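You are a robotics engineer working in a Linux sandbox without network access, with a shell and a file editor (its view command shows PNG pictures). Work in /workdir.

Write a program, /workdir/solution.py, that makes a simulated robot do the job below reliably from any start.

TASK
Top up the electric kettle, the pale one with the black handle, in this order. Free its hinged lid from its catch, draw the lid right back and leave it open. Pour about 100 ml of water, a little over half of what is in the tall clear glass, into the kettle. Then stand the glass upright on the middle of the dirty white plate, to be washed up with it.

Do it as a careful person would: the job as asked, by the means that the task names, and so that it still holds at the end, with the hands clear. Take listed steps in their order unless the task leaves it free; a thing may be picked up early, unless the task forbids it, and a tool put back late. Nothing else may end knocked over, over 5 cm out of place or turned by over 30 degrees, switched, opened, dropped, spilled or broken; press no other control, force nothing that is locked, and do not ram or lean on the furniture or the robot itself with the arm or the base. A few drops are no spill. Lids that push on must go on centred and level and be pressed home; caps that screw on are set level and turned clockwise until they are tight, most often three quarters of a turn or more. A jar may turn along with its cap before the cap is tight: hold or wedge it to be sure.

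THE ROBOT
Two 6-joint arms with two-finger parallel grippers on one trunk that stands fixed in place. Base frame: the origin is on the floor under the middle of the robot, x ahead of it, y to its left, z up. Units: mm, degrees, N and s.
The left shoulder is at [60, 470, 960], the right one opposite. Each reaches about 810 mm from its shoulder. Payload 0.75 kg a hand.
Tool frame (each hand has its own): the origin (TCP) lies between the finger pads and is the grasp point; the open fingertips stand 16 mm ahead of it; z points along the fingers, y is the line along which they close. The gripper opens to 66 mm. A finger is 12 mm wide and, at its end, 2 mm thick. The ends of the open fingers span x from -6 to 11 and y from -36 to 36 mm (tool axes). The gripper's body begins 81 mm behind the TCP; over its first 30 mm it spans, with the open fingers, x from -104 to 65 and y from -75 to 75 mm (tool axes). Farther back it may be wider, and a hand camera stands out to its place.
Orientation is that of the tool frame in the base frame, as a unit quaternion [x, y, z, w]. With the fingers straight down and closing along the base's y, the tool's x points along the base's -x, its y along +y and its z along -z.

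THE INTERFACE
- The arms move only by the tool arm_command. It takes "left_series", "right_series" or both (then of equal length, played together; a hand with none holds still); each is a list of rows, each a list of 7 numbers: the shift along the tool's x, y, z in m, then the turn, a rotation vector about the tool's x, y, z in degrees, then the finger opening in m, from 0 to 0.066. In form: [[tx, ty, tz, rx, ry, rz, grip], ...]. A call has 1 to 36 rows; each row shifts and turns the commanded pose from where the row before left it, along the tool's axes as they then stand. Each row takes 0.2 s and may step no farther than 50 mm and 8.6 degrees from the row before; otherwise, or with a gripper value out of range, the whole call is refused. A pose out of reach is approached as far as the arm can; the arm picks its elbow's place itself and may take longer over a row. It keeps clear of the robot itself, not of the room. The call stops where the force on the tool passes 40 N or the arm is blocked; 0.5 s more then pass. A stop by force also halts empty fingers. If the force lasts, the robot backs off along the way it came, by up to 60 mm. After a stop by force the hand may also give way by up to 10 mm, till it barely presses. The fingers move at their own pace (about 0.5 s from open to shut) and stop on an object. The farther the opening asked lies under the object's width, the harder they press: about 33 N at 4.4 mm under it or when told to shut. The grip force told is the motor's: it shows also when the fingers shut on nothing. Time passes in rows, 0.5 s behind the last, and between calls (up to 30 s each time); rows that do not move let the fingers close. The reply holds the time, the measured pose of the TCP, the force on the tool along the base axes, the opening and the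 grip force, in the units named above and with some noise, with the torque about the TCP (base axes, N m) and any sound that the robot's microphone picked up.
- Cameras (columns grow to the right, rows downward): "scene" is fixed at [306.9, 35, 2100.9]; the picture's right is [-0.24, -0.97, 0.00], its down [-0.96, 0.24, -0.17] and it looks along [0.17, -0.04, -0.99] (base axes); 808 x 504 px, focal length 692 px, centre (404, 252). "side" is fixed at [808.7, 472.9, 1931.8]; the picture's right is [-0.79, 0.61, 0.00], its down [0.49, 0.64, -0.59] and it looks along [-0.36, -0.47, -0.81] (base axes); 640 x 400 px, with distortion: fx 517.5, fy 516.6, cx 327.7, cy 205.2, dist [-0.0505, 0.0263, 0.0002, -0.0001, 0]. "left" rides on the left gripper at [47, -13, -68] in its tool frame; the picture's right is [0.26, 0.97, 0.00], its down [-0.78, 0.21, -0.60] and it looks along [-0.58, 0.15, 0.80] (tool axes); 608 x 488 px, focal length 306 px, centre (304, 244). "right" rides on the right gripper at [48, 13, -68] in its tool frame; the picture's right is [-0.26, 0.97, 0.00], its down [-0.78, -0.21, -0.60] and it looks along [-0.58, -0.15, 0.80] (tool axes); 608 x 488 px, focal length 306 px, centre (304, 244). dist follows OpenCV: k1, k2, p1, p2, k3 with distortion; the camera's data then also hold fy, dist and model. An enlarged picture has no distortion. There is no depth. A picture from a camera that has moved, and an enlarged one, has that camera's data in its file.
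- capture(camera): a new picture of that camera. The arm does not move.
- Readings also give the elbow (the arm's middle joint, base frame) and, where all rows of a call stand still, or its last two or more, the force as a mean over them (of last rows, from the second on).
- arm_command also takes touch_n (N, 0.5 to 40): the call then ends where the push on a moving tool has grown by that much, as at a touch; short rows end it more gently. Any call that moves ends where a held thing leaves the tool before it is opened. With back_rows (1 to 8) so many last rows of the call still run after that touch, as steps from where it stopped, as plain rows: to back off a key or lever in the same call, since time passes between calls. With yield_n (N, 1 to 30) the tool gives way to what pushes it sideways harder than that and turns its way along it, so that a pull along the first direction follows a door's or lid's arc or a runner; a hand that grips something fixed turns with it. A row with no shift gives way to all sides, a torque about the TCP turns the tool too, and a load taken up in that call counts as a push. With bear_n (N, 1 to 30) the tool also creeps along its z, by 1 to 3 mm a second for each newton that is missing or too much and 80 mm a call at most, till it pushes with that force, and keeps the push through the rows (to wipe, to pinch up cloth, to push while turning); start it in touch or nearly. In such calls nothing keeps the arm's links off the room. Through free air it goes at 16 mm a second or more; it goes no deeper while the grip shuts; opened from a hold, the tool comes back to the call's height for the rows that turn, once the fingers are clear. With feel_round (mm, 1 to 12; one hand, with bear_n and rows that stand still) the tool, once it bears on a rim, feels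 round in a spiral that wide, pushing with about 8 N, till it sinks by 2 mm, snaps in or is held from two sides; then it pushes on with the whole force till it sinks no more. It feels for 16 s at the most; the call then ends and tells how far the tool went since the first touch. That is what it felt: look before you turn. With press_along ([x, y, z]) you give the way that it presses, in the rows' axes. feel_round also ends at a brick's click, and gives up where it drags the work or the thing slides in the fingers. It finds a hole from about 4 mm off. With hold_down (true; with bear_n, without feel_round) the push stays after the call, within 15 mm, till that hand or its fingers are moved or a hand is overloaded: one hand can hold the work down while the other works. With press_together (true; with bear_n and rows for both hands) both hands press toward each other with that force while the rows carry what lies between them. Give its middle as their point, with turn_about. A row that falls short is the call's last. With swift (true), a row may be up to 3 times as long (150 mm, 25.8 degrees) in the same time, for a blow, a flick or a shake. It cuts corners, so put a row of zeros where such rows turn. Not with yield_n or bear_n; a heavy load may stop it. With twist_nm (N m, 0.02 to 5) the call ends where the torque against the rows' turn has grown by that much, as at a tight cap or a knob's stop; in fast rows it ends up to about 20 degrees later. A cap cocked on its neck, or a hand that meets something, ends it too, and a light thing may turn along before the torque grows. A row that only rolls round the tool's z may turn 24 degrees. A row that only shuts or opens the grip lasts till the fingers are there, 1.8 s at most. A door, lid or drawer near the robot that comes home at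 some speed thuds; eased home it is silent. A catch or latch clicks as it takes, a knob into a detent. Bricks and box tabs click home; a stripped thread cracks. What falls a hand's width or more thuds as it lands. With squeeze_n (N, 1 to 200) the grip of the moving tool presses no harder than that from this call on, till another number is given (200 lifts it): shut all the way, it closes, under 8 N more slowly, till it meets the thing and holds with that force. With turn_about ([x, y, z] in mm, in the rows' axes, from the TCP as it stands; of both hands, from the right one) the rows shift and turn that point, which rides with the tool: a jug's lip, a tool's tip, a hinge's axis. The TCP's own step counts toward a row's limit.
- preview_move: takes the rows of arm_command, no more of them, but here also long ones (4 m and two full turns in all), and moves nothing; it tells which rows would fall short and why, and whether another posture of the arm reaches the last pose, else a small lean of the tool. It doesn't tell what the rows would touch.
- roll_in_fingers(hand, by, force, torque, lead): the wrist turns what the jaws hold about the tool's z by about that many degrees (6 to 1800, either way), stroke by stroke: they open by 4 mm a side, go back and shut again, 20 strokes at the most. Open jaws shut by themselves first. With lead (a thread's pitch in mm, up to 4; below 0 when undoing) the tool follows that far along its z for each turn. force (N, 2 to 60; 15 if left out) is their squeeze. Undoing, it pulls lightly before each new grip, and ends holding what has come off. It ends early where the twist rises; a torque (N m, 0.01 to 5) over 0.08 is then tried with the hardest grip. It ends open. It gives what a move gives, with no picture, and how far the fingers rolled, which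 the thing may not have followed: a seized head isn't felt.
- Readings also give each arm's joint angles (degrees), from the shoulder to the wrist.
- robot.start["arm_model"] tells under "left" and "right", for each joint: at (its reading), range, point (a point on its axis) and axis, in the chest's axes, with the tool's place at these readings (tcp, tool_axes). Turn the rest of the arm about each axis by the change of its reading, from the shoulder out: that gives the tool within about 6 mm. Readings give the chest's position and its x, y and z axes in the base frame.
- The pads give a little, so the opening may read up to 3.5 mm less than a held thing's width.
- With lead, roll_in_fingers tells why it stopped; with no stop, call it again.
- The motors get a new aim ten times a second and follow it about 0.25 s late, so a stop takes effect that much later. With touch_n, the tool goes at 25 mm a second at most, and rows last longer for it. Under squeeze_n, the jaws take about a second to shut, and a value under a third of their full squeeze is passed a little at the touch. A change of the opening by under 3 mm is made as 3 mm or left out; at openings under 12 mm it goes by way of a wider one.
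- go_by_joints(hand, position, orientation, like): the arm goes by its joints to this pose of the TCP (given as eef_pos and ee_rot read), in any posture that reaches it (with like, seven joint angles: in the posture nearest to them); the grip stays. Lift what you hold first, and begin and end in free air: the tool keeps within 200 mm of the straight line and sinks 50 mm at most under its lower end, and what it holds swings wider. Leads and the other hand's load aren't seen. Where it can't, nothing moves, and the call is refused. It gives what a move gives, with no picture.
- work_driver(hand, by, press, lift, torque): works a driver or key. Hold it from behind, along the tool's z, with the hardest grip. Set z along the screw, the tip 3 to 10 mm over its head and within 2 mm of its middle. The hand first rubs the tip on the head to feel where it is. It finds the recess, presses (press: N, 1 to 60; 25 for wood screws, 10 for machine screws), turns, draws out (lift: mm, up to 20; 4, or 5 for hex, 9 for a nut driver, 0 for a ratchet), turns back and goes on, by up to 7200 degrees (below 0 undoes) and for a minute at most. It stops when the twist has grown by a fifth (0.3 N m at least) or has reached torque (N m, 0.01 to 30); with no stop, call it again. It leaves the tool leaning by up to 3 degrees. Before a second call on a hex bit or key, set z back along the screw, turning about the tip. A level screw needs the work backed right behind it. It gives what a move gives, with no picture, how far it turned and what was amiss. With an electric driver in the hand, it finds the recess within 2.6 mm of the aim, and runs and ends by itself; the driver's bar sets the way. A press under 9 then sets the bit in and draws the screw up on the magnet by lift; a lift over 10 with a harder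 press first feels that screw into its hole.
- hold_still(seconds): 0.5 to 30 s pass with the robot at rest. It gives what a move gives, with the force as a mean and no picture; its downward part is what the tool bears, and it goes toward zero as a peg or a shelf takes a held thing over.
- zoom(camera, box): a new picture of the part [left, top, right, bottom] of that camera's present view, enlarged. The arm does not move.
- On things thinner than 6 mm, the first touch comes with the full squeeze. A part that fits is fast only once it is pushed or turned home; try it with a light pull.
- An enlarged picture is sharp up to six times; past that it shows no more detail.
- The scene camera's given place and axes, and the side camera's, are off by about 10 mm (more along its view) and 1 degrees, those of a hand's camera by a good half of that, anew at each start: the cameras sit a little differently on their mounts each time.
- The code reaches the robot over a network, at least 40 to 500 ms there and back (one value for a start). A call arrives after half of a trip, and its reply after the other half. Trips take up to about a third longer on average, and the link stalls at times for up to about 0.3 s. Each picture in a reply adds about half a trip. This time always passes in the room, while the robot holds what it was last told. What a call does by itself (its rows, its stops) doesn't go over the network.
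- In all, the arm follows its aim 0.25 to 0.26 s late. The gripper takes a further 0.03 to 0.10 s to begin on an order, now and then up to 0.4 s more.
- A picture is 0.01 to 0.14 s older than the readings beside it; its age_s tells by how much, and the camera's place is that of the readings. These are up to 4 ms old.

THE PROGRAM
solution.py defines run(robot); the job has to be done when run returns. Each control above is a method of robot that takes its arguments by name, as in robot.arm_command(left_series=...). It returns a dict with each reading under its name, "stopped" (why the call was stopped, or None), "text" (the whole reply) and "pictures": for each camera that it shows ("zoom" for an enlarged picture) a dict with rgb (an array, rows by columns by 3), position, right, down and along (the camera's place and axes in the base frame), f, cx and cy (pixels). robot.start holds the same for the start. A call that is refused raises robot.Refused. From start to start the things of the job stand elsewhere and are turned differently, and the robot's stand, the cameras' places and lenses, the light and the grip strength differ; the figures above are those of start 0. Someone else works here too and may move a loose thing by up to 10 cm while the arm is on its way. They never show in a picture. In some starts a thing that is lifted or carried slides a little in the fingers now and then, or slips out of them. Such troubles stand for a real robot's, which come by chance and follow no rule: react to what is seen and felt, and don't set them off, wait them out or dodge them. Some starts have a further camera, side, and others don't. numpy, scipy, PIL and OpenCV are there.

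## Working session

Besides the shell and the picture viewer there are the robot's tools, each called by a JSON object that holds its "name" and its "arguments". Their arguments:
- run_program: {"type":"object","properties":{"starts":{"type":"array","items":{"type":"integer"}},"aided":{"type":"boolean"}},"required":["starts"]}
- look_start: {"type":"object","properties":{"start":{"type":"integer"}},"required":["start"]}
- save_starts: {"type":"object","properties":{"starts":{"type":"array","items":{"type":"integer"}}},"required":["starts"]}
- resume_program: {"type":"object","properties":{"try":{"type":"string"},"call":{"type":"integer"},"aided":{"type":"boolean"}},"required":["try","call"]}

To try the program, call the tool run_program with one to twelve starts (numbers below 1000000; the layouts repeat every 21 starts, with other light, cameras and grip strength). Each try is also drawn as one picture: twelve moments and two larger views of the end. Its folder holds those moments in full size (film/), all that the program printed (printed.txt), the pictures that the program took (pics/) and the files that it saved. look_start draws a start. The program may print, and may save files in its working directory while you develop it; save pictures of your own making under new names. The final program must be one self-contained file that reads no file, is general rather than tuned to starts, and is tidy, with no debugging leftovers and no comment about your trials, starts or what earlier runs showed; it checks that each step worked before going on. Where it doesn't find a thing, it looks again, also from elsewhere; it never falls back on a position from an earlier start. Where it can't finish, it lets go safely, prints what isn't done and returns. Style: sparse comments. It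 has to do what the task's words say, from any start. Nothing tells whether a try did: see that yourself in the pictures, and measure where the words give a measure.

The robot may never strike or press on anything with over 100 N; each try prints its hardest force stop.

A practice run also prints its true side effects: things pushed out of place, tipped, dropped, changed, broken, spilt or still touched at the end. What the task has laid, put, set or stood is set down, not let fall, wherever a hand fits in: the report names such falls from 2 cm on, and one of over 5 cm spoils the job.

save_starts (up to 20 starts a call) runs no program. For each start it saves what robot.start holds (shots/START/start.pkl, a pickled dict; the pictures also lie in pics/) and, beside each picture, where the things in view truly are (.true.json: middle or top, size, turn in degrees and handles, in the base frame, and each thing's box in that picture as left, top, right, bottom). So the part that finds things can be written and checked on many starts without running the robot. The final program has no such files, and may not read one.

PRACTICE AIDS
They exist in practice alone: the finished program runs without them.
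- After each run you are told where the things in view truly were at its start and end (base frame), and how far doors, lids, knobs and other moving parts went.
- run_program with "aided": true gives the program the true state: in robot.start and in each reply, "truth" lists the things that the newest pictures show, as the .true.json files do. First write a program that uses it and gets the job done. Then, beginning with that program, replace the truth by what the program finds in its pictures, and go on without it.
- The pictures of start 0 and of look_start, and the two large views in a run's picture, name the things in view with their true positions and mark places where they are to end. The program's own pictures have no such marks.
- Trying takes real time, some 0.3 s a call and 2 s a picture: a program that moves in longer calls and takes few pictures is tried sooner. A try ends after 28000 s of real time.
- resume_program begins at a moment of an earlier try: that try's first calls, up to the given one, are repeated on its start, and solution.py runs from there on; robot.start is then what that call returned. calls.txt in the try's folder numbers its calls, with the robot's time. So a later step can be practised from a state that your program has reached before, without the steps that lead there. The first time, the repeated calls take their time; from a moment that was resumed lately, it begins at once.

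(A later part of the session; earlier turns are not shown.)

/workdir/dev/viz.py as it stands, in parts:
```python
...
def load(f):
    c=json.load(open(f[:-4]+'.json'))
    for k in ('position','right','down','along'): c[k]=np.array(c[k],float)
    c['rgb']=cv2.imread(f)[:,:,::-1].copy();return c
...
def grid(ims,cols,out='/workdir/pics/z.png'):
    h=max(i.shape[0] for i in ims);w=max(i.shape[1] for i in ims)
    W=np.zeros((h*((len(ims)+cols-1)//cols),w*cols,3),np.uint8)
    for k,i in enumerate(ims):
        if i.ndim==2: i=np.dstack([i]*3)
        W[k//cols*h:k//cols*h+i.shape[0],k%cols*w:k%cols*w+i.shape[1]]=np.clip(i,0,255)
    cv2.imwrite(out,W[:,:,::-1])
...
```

```bash
cd /workdir; ls; ls dev runs; cat dev/kin.py; cat dev/lat.py
```

```text
dev
pics
runs
shots
solution.py
start0
tab.py
dev:
e1.py
e2.py
e3.py
e4.py
kin.py
lat.py
lat2.py
m1.py
m2.py
m3.py
mont.py
viz.py
vp.py

runs:
002_start1
004_start0
005_start0
006_start0
007_start12
008_start1
008_start10
008_start11
008_start13
008_start2
008_start3
008_start4
008_start5
008_start6
008_start7
008_start8
008_start9
import numpy as np
from scipy.spatial.transform import Rotation as Rot
SHOULDER={'left':np.array([60.,470.,960.]),'right':np.array([60.,-470.,960.])}
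MIRROR={'left':np.array([-1,1,1,-1,1,-1.]),'right':np.ones(6)}
UPPER,FORE,HAND,KINK=305.9,300.0,200.0,np.radians(11.3)
LO=np.array([-175,-104,2,-175,-105,-175.]);HI=np.array([175,70,178,175,126,175.])
def rot(axis,deg):
    axis=np.asarray(axis,float)
    return Rot.from_rotvec(axis/np.linalg.norm(axis)*np.radians(deg)).as_matrix()
def rz(a):
    c,s=np.cos(a),np.sin(a);return np.array([[c,-s,0],[s,c,0],[0,0,1.]])
def ry(a):
    c,s=np.cos(a),np.sin(a);return np.array([[c,0,s],[0,1.,0],[-s,0,c]])
def fk(hand,q):
    a=np.radians(q);R1=rz(a[0])
    e=SHOULDER[hand]+R1@ry(a[1]+KINK)[:,2]*UPPER
    R3=R1@ry(a[1]+a[2]);w=e+R3[:,2]*FORE
    R=R3@rz(a[3])@ry(a[4])@rz(a[5])
    return w+R[:,2]*HAND,R,e,w
def ik(hand,p,R):
    w=p-R[:,2]*HAND-SHOULDER[hand];d=np.linalg.norm(w)
    if d>UPPER+FORE-1: return []
    q1=np.arctan2(w[1],w[0])
    bend=np.arccos((d*d-UPPER**2-FORE**2)/(2*UPPER*FORE))
    up=np.arctan2(np.hypot(w[0],w[1]),w[2])-np.arctan2(FORE*np.sin(bend),UPPER+FORE*np.cos(bend))
    M=(rz(q1)@ry(up+bend)).T@R
    out=[]
    for s in (1,-1):
        q5=s*np.arccos(np.clip(M[2,2],-1,1))
        q4=np.arctan2(s*M[1,2],s*M[0,2]);q6=np.arctan2(s*M[2,1],-s*M[2,0])
        q=np.degrees([q1,up-KINK,bend+KINK,q4,q5,q6])
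        if (q>=LO).all() and (q<=HI).all(): out.append(q)
    return out
def aim(yaw,pitch,roll=0):
    return rz(np.radians(yaw))@ry(np.radians(90+pitch))@rz(np.radians(roll))
class Arm:
    def __init__(s,robot,hand):
        s.robot,s.hand=robot,hand;s.read(robot.start);s.cp,s.cR=s.p.copy(),s.R.copy();s.grip=66.
    def read(s,r):
        h=s.hand;s.last=r
        s.p=np.array(r[h+'_eef_pos'],float);s.R=Rot.from_quat(r[h+'_ee_rot']).as_matrix()
        s.q=np.delete(np.array(r[h+'_joint angles']),2)*MIRROR[h]
        s.force=np.array(r[h+'_force']);s.opening=r[h+'_opening']
    def play(s,poses,**kw):
        for i in range(0,len(poses),36):
            rows=[]
            for p,R in poses[i:i+36]:
                rows.append([*(s.cR.T@(p-s.cp)/1000),*Rot.from_matrix(s.cR.T@R).as_rotvec(degrees=True),s.grip/1000])
                s.cp,s.cR=p,R
            r=s.robot.arm_command(**{s.hand+'_series':[[float(v) for v in x] for x in rows]},**kw)
            s.read(r)
            if r['stopped']:
                print('STOP',r['stopped']);s.cp,s.cR=s.p.copy(),s.R.copy();break
        return r
    def line(s,p,R=None,mm=30,deg=7,**kw):
        R=s.cR if R is None else R;p=np.asarray(p,float)
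        rv=Rot.from_matrix(s.cR.T@R).as_rotvec()
        n=int(max(1,np.ceil(np.linalg.norm(p-s.cp)/mm),np.ceil(np.degrees(np.linalg.norm(rv))/deg)))
        return s.play([(s.cp+(p-s.cp)*k/n,s.cR@Rot.from_rotvec(rv*k/n).as_matrix()) for k in range(1,n+1)],**kw)
    def rep(s,t=''):
        print(t,s.hand,'cmd',s.cp.round(1),'err',(s.p-s.cp).round(1),Rot.from_matrix(s.R@s.cR.T).as_rotvec(degrees=True).round(1),'q',s.q.round(1),'F',s.force,'open',s.opening,'t',s.last['time'],list(s.last.get('pictures',{})))
def truth(r): return {t['name']:t for t in r['truth']}
def zoom_at(robot,cam,P,half):
    p=robot.start['pictures'][cam];c=np.array(P)-p['position']
    u=p['cx']+p['f']*c@p['right']/(c@p['along']);v=p['cy']+p['f']*c@p['down']/(c@p['along'])
    H,W=p['rgb'].shape[:2];h=half*p['f']/(c@p['along']);w=h*W/H
    u=np.clip(u,w,W-w);v=np.clip(v,h,H-h)
    return robot.zoom(camera=cam,box=[int(u-w),int(v-h),int(u+w),int(v+h)])
def hzoom(robot,hand,P,half):
    p=robot.capture(camera=hand)['pictures'][hand];c=np.array(P)-p['position']
    u=p['cx']+p['f']*c@p['right']/(c@p['along']);v=p['cy']+p['f']*c@p['down']/(c@p['along'])
    H,W=p['rgb'].shape[:2];h=min(half*p['f']/(c@p['along']),H/2);w=h*W/H
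    u=np.clip(u,w,W-w);v=np.clip(v,h,H-h)
    return robot.zoom(camera=hand,box=[int(u-w),int(v-h),int(u+w),int(v+h)])
from viz import *
from scipy.spatial.transform import Rotation as Rot
from scipy import ndimage as ndi
S=np.sqrt(.5)
DIAG=np.array([[0,S,S],[0,S,-S]])
def axes(c): return np.stack([c['right'],c['down'],c['along']],1)
def ridges(c,s=1.3):
    g=np.log(c['rgb'][...,2].astype(np.float32)+12)
    d=lambda a,b:ndi.gaussian_filter(g,s,order=(b,a))
    gx,gy,xx,xy,yy=d(1,0),d(0,1),d(2,0),d(1,1),d(0,2)
    half=np.hypot((xx-yy)/2,xy);lam=(xx+yy)/2-half;other=(xx+yy)/2+half
    ang=.5*np.arctan2(-2*xy,yy-xx);nx,ny=np.cos(ang),np.sin(ang)
    t=-(gx*nx+gy*ny)/np.minimum(lam,-1e-9)
    bright=ndi.minimum_filter(g,9)>np.log(35+12)
    ok=(lam<-.008)&(np.abs(other)<-.45*lam)&(np.abs(t*nx)<.5)&(np.abs(t*ny)<.5)&bright
    v,u=np.nonzero(ok)
    return np.stack([u+.5+(t*nx)[ok],v+.5+(t*ny)[ok]],1),np.stack([nx[ok],ny[ok]],1)
def lattice(c,dbg=None):
    uv,n=ridges(c);A=axes(c)
    ray=np.c_[(uv-[c['cx'],c['cy']])/c['f'],np.ones(len(uv))]@A.T
    tan=np.c_[-n[:,1],n[:,0],np.zeros(len(uv))]@A.T
    pl=np.cross(ray,tan);pl/=np.linalg.norm(pl,axis=1,keepdims=True)
    ray/=np.linalg.norm(ray,axis=1,keepdims=True)
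    mis=np.abs(pl@DIAG.T)/np.sqrt(1-(ray@DIAG.T)**2);fam=mis.argmin(1)
    k=(mis.min(1)<.25)&(ray[:,0]>.4)&(ray[:,2]>-.45)
    uv,ray,fam=uv[k],ray[k],fam[k]
    if len(uv)<150: return None
    across=DIAG[1-fam]
    def coord(E,sl=slice(None)):
        r=ray[sl]@E.T;return (r*across[sl]).sum(1)/r[:,0],r
    sub=slice(None,None,max(1,len(uv)//1200))
    fr=np.fft.rfftfreq(1024,1/128);band=(fr>3.2)&(fr<12.5)
    t=np.arange(-7.5,7.6,1.5);G=np.stack(np.meshgrid(t,t,t),-1).reshape(-1,3);G=G[np.linalg.norm(G,axis=1)<9.5]
    Es=Rot.from_rotvec(G,degrees=True).as_matrix()
    r=np.einsum('gij,nj->gni',Es,ray[sub]);w=(r*across[sub]).sum(2)/r[...,0]
    idx=(np.round(w*128).astype(int)%1024)+1024*fam[sub]+2048*np.arange(len(G))[:,None]
    F=np.fft.rfft(np.bincount(idx.ravel(),minlength=2048*len(G)).reshape(-1,2,1024))[...,band]
    sc=np.sqrt(np.abs(F)).sum(1)/fr[band]**.05;g,j=np.unravel_index(sc.argmax(),sc.shape)
    E=Es[g];kf=fr[band][j];ph=-np.angle(F[g,:,j])/2/np.pi
    for it in range(24):
        w,r=coord(E);res=w*kf-ph[fam];res-=np.round(res)
        grad=(across-w[:,None]*[1,0,0])/r[:,:1];px=c['f']/kf/np.linalg.norm(grad,axis=1)
        J=np.c_[np.cross(r,grad)*kf,w,-1.*(fam==0),-1.*(fam==1)]*px[:,None];res*=px
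        s=max(.7,4*.8**it);wt=np.maximum(0,1-(res/s/2)**2)**2
        H=J.T@(J*wt[:,None])+np.eye(6)*1e-6;d=-np.linalg.solve(H,J.T@(wt*res))
        E=Rot.from_rotvec(d[:3]).as_matrix()@E;kf+=d[3];ph+=d[4:]
    inl=np.abs(res)<1
    if dbg is not None:
        for p,f,i in zip(uv.astype(int),fam,inl): dbg[p[1],p[0]]=[(255,255,0),(0,255,255)][f] if i else (255,0,0)
    return dict(E=E,k=kf,ph=ph%1,sig=np.degrees(np.sqrt(np.diag(np.linalg.inv(H))[:3])),n=(int((inl&(fam==0)).sum()),int((inl&(fam==1)).sum()),len(uv)),rms=np.sqrt(np.mean(res[inl]**2)))
if __name__=='__main__':
    import glob,sys,time
    ims=[]
    for f in sorted(glob.glob(sys.argv[1]+'/pics/*[lr][ei][fg]*.png')):
        if '000_' in f: continue
        c=load(f);im=c['rgb'].copy();t=time.time();o=lattice(c,im)
        if o is None: print(f,'none');continue
        print(f[8:],Rot.from_matrix(o['E']).as_rotvec(degrees=True).round(2),o['sig'].round(2),o['n'],round(o['rms'],2),c['position'],round(o['k'],3),o['ph'].round(3),round(time.time()-t,2))
        ims.append(im[::-1,::-1])
    grid(ims[-9:],3)
```

```bash
cd /workdir; cat dev/viz.py; cat dev/mont.py; cat dev/e4.py; cat shots/0/*.true.json 2>/dev/null | head -c 3000; ls shots/0 shots/0/pics
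```

```text
import json,numpy as np,cv2
def load(f):
    c=json.load(open(f[:-4]+'.json'))
    for k in ('position','right','down','along'): c[k]=np.array(c[k],float)
    c['rgb']=cv2.imread(f)[:,:,::-1].copy();return c
def proj(c,P):
    d=np.asarray(P,float)-c['position'];z=d@c['along']
    return np.stack([c['cx']+c['f']*(d@c['right'])/z,c['cy']+c['f']*(d@c['down'])/z],-1)
def circ(x,y,z,r,n=60):
    t=np.linspace(0,2*np.pi,n);return np.stack([x+r*np.cos(t),y+r*np.sin(t),z+0*t],-1)
def draw(im,uv,col=(0,255,0),s=1):
    for u,v in np.asarray(uv).reshape(-1,2):
        if abs(u)<1e4 and abs(v)<1e4: cv2.circle(im,(int(u*s),int(v*s)),1,col,-1)
def grid(ims,cols,out='/workdir/pics/z.png'):
    h=max(i.shape[0] for i in ims);w=max(i.shape[1] for i in ims)
    W=np.zeros((h*((len(ims)+cols-1)//cols),w*cols,3),np.uint8)
    for k,i in enumerate(ims):
        if i.ndim==2: i=np.dstack([i]*3)
        W[k//cols*h:k//cols*h+i.shape[0],k%cols*w:k%cols*w+i.shape[1]]=np.clip(i,0,255)
    cv2.imwrite(out,W[:,:,::-1])
def rect(c,o,ex,ey,x0,x1,y0,y1,s,gridmm=10):
    xs=np.arange(x0,x1,1/s);ys=np.arange(y1,y0,-1/s)
    P=np.asarray(o,float)+xs[None,:,None]*np.asarray(ex,float)+ys[:,None,None]*np.asarray(ey,float)
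    uv=(proj(c,P)-.5).astype(np.float32)
    im=cv2.remap(c['rgb'],uv[...,0],uv[...,1],cv2.INTER_CUBIC)
    if gridmm:
        for x in range(int(np.ceil(x0/gridmm))*gridmm,int(x1),gridmm):
            for y in range(int(np.ceil(y0/gridmm))*gridmm,int(y1),gridmm):
                cv2.circle(im,(int((x-x0)*s),int((y1-y)*s)),2 if x%50==0 and y%50==0 else 1,(255,0,0) if x==0 or y==0 else (0,255,0),-1)
            if x%20==0: cv2.putText(im,str(x),(int((x-x0)*s)-8,12),0,.4,(255,255,0))
        for y in range(int(np.ceil(y0/20))*20,int(y1),20): cv2.putText(im,str(y),(0,int((y1-y)*s)+4),0,.4,(255,255,0))
    return im
def gam(im,g=.6): return (255*(im/255.)**g).astype(np.uint8)
import sys,glob
from PIL import Image, ImageDraw
def mont(fs,out,cols=3,w=608):
    ims=[Image.open(f).convert('RGB') for f in fs]
    ims=[i.resize((w,int(i.height*w/i.width))) for i in ims]
    h=max(i.height for i in ims)
    W=Image.new('RGB',(cols*w,h*((len(ims)+cols-1)//cols)))
    for k,i in enumerate(ims):
        ImageDraw.Draw(i).text((3,3),fs[k][-34:],fill=(255,255,0))
        W.paste(i,((k%cols)*w,(k//cols)*h))
    W.save(out)
if __name__=='__main__':
    mont(sys.argv[3:],'/workdir/pics/z.png',int(sys.argv[1]),int(sys.argv[2]))
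import pickle
def run(robot):
    L=Arm(robot,'left');Rr=Arm(robot,'right');T=truth(robot.start);lid=T['kettle lid']
    k=np.array(lid['centre']);g=np.array(T['tall glass']['centre']);pl=np.array(T['dinner plate']['centre'])
    D={'truth':T,'start':robot.start['pictures']['scene']}
    def shot(n,A):
        A.line(A.cp);r=robot.capture(camera=A.hand);D[n]=dict(r['pictures'][A.hand],p=A.p,R=A.R,q=A.q,opening=A.opening,hand=A.hand)
    D['zk']=zoom_at(robot,'scene',k-[0,0,30],150)['pictures']['zoom'];D['zg']=zoom_at(robot,'scene',g+[20,20,50],170)['pictures']['zoom']
    def a(y): return np.array([np.cos(np.radians(y)),np.sin(np.radians(y)),0])
    def az(h,p): d=p-SHOULDER[h];return np.degrees(np.arctan2(d[1],d[0]))
    L.line([330,400,1270],aim(-14,25),mm=45);shot('cl',L)
    if int(k[0])%3==0: L.grip=40;L.line(L.cp);shot('cl2',L);L.grip=66
    y=az('left',k)
    L.line(k-a(y)*130+[0,0,70],aim(y,50));shot('k1',L)
    L.line(k-a(y)*60+[0,0,60],aim(y,38));shot('k2',L)
    L.line([330,400,1270],aim(-14,25),mm=45)
    Rr.line([330,-400,1270],aim(14,25),mm=45);shot('cr',Rr)
    if int(k[0])%3==0: Rr.grip=40;Rr.line(Rr.cp);shot('cr2',Rr);Rr.grip=66
    y=az('right',g)
    Rr.line(g-a(y)*150+[0,0,80],aim(y,40));shot('g0',Rr)
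    Rr.line(g-a(y)*110+[0,0,25],aim(y,30));shot('g1',Rr)
    Rr.line(g-a(y)*62+[0,0,12],aim(y,30));shot('g2',Rr)
    pickle.dump(D,open('data.pkl','wb'))
shots/0:
pics
start.pkl

shots/0/pics:
000_left.json
000_left.png
000_left.true.json
000_right.json
000_right.png
000_right.true.json
000_scene.json
000_scene.png
000_scene.true.json
000_side.json
000_side.png
000_side.true.json
```

```bash
cd /workdir; cat > dev/data.py <<'E'
import pickle,glob,numpy as np
def get(s):
    D=pickle.load(open(f'/workdir/runs/008_start{s}/data.pkl','rb'))
    for k,c in D.items():
        if k=='truth': continue
        for n in ('position','right','down','along'): c[n]=np.array(c[n],float)
    return D
STARTS=[1,2,3,4,5,6,7,8,9,10,11,13]
E
cd dev; python3 -c "
from data import *;from viz import *
D=get(3)
import json
for k,v in D['truth'].items(): print(k,v)
grid([D[k]['rgb'][::-1,::-1] for k in ['cl','cl2','k1','k2','cr','g0','g1','g2']]+[cv2.resize(D['zg']['rgb'],(608,380))],3)
print({k:v for k,v in D['cl'].items() if k!='rgb'})
"
```

```text
kettle lid {'name': 'kettle lid', 'centre': [585.0, 238.0, 1109.0], 'handles': [[571.0, 245.0, 1132.0]], 'moves': 'turns', 'axis': [0.5, 0.87, 0.0], 'pivot': [635.0, 208.0, 1109.0], 'now': -0.0, 'shut_open': [0.0, 82.0]}
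tall glass {'name': 'tall glass', 'centre': [559.0, 33.0, 985.0], 'size': [64.0, 62.0, 150.0], 'yaw': 123.0, 'tilt': 0, 'foot_top_z': [910.0, 1060.0]}
electric kettle {'name': 'electric kettle', 'centre': [609.0, 223.0, 1008.0], 'size': [219.0, 156.0, 196.0], 'yaw': -30.0, 'tilt': 0, 'foot_top_z': [910.0, 1106.0], 'handles': [[690.0, 176.0, 1023.0]]}
plate {'name': 'plate', 'top': [580.0, -220.0, 916.0], 'size': [125.0, 125.0], 'yaw': -90.0}
dinner plate {'name': 'dinner plate', 'centre': [580.0, -220.0, 922.0], 'size': [270.0, 266.0, 25.0], 'yaw': -90.0, 'tilt': 0, 'foot_top_z': [910.0, 935.0]}
{'position': array([ 250.3,  406.1, 1256. ]), 'right': array([ 0.1266,  0.966 , -0.2258]), 'down': array([-0.1506,  0.2437,  0.9581]), 'along': array([ 0.9805, -0.0873,  0.1764]), 'f': 306.5, 'cx': 304.0, 'cy': 244.0, 'age_s': 0.015, 'p': array([ 332. ,  398.6, 1268.9]), 'R': array([[-0.41596895,  0.24198502,  0.87659174],
       [ 0.11050426,  0.97025278, -0.21540277],
       [-0.90263982,  0.00726625, -0.4303354 ]]), 'q': array([-16.4, -44. , 106.6,   2.9,  53. ,  -2.4]), 'opening': 66.0, 'hand': 'left'}
```

View /workdir/pics/z.png

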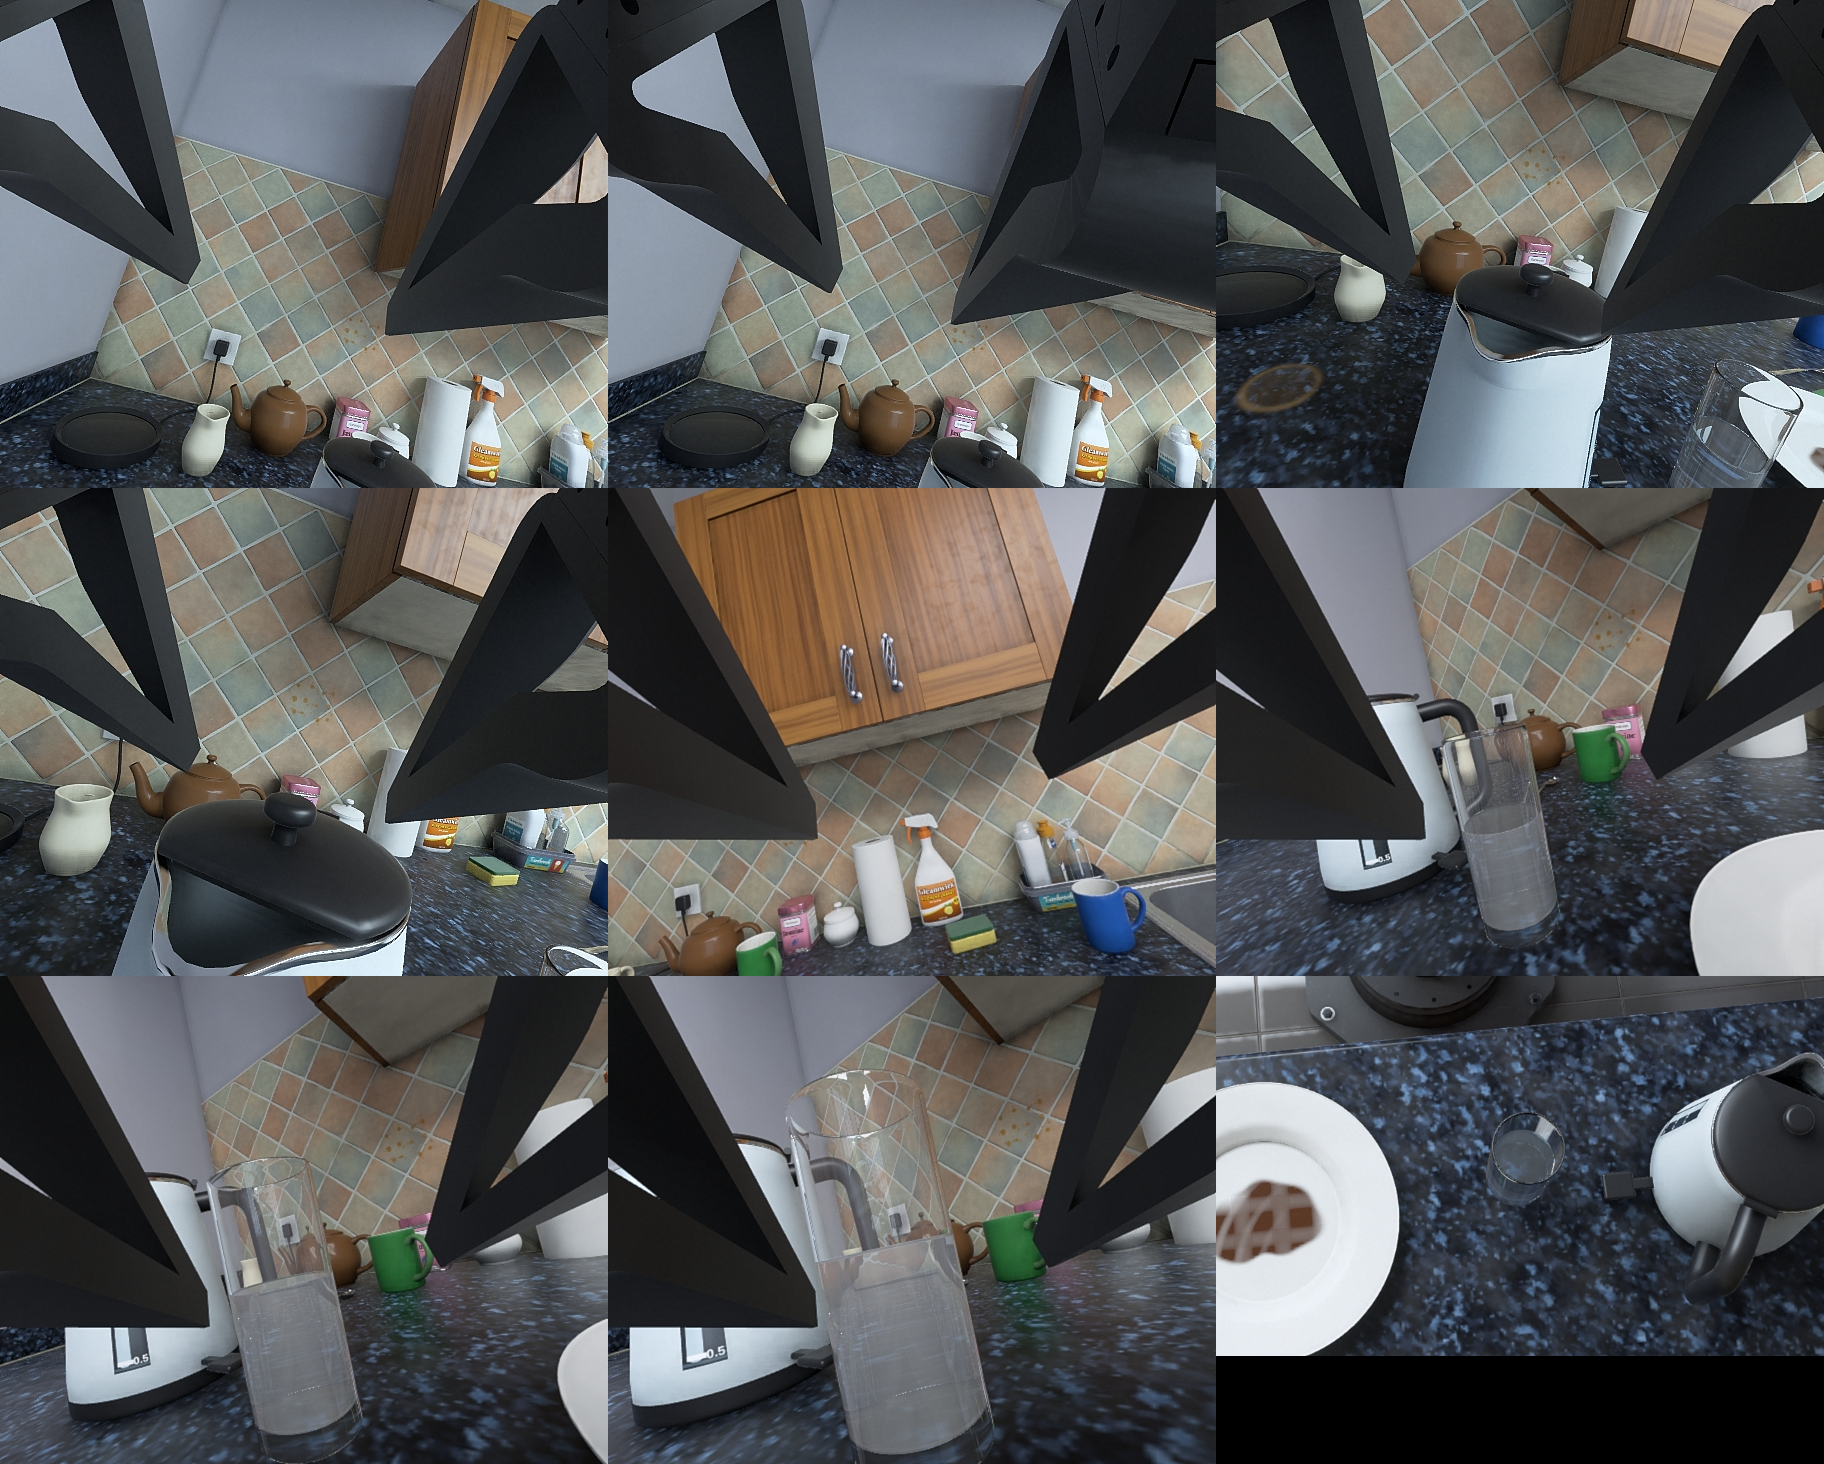

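```bash
cd /workdir/dev; python3 -c "
from data import *;from viz import *
ims=[]
for s in (3,4,10):
  D=get(s)
  ims+=[gam(D[k]['rgb'],.55) for k in ['cl','cl2']]+[gam(D['cr']['rgb'][:,::-1],.55)]
  for k in ('cl','cr'):
    c=D[k];print(s,k,c['f'],c['R'].T@(c['position']-c['p']),(c['R'].T@np.stack([c['right'],c['down'],c['along']],1)).T.round(3).tolist(),c['opening'],D[k+'2']['opening'])
grid(ims,3)
"
```

```text
3 cl 306.5 [ 46.45749882 -12.58701457 -67.68173954] [[0.258, 0.966, 0.0], [-0.775, 0.207, -0.597], [-0.577, 0.154, 0.802]] 66.0 40.0
3 cr 306.5 [ 48.16518869  12.42415889 -68.69064619] [[-0.254, 0.967, -0.001], [-0.777, -0.205, -0.596], [-0.576, -0.151, 0.803]] 66.0 40.0
4 cl 306.5 [ 47.12378855 -12.76356105 -68.30783309] [[0.256, 0.967, -0.0], [-0.776, 0.205, -0.596], [-0.576, 0.153, 0.803]] 66.0 40.0
4 cr 306.5 [ 47.21482287  12.87761918 -66.63818294] [[-0.258, 0.966, 0.002], [-0.775, -0.206, -0.597], [-0.577, -0.156, 0.802]] 66.0 40.0
10 cl 306.5 [ 47.5862864  -12.62231774 -68.55561568] [[0.257, 0.966, -0.0], [-0.777, 0.207, -0.595], [-0.575, 0.153, 0.804]] 66.0 40.0
10 cr 306.5 [ 47.17123121  12.26811012 -67.32776856] [[-0.255, 0.967, 0.0], [-0.777, -0.205, -0.595], [-0.575, -0.152, 0.804]] 66.0 40.0
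```

View /workdir/pics/z.png

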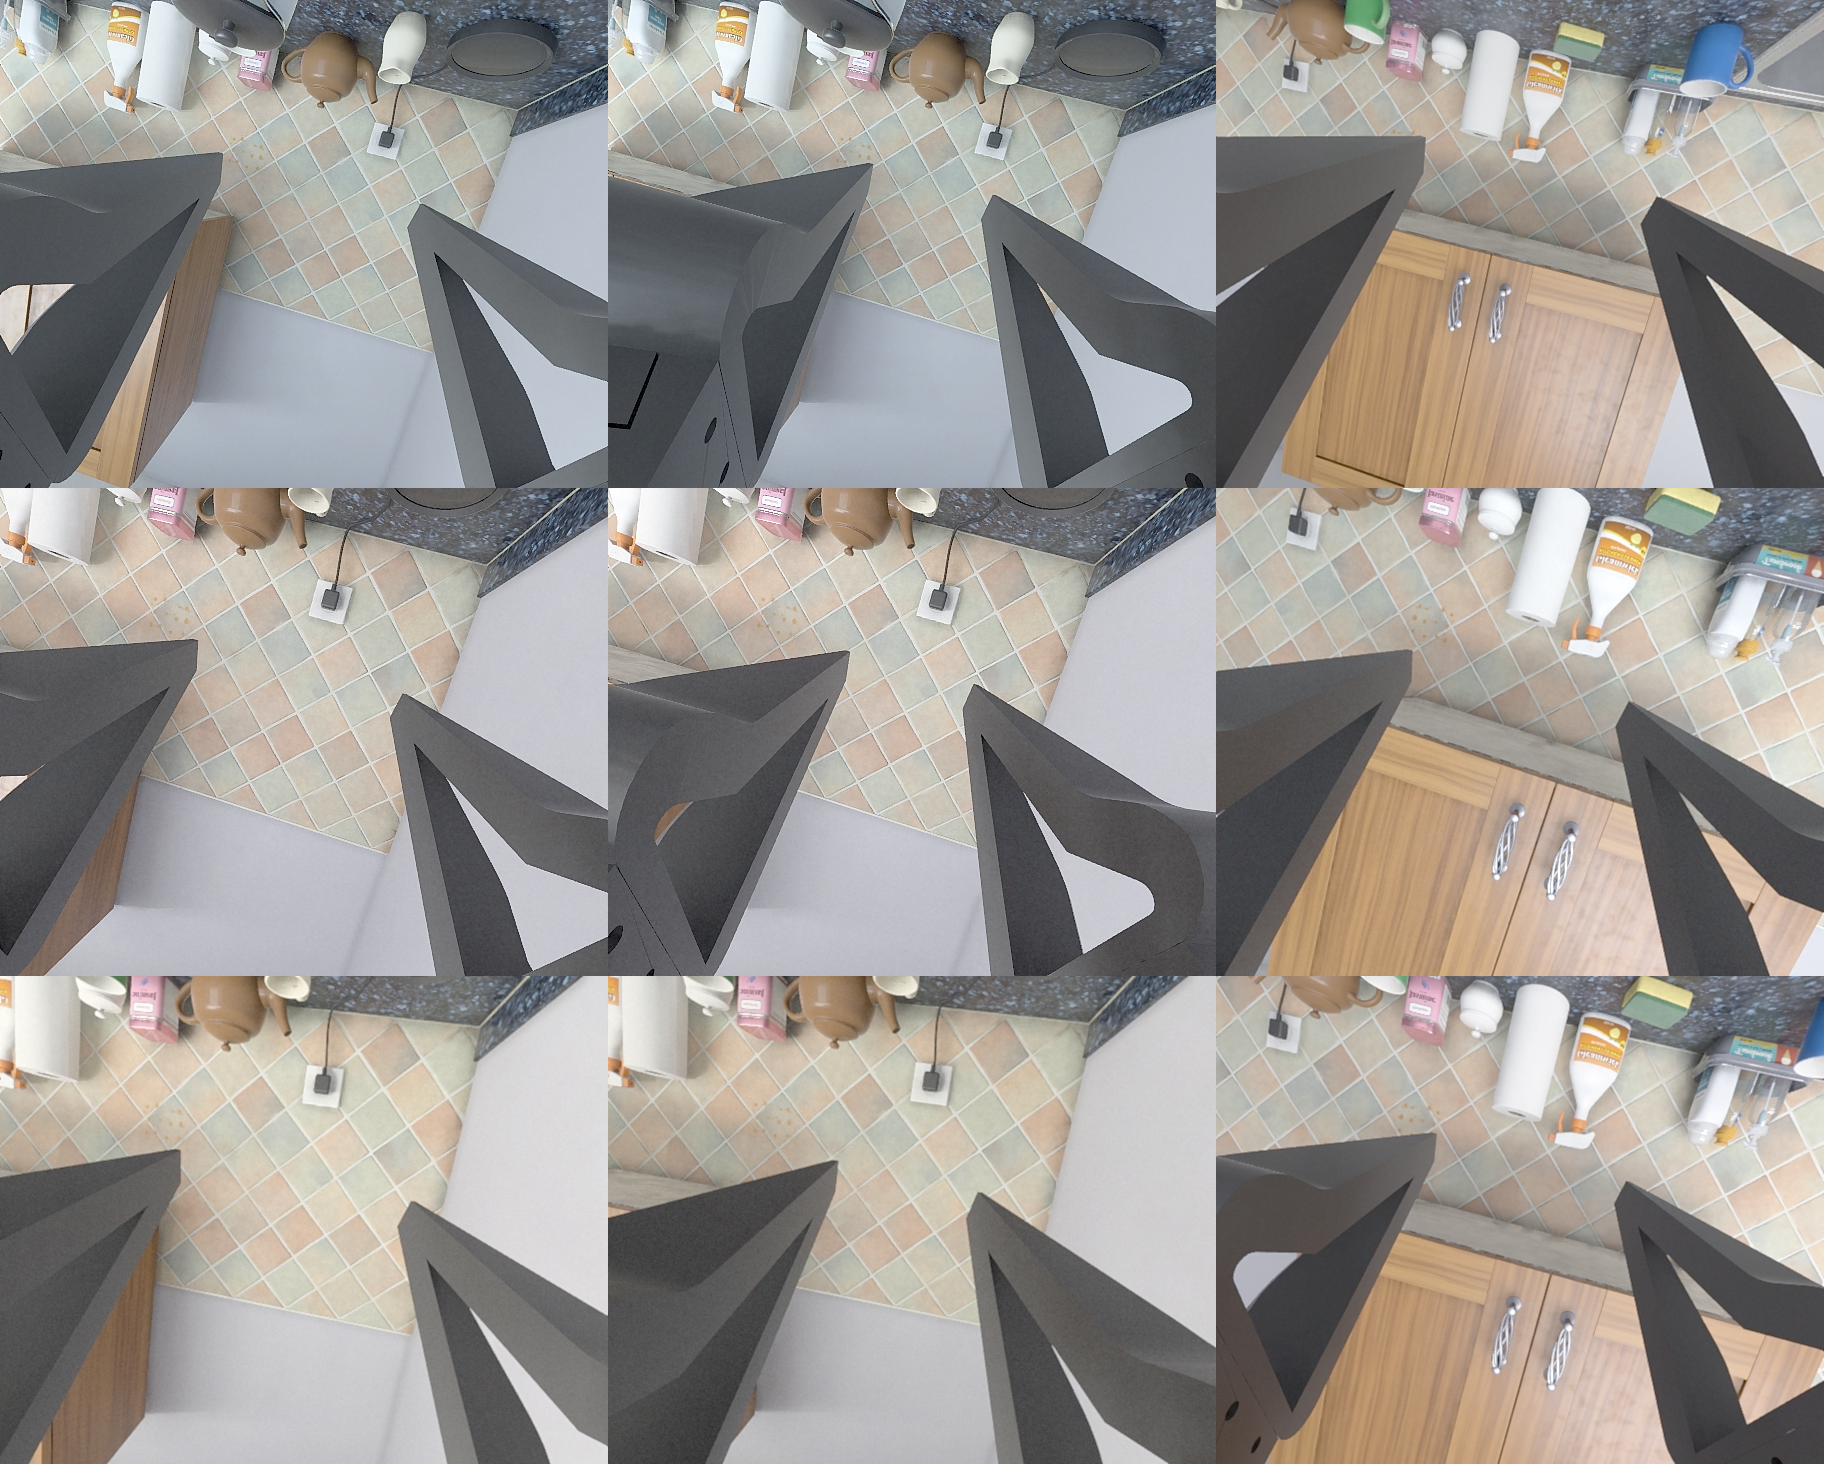

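```bash
cd /workdir/dev; cat > fing.py <<'E'
from data import *;from viz import *
from scipy.spatial.transform import Rotation as Rot
from scipy import ndimage as ndi
from scipy.optimize import least_squares
def mount(c):
    return c['R'].T@(c['position']-c['p']),c['R'].T@np.stack([c['right'],c['down'],c['along']],1)
def sample(g,uv): return ndi.map_coordinates(g,[uv[...,1]-.5,uv[...,0]-.5],order=1,mode='nearest')
def contours(c):
    g=c['rgb'].max(2).astype(np.float32);g=ndi.gaussian_filter(g,.8)
    m=(g<62).astype(np.uint8);m[:110]=0
    m=cv2.morphologyEx(m,cv2.MORPH_OPEN,np.ones((5,5)))
    return m
if __name__=='__main__':
    ims=[]
    for s in STARTS[:6]:
        D=get(s)
        for k in ('cl','cr'):
            im=D[k]['rgb'].copy();m=contours(D[k]);im[m>0]=im[m>0]//2+np.array([120,0,0],np.uint8);ims.append(cv2.resize(im,(456,366)))
    grid(ims,4)
E
python3 fing.py
```

```text
(no output)
```

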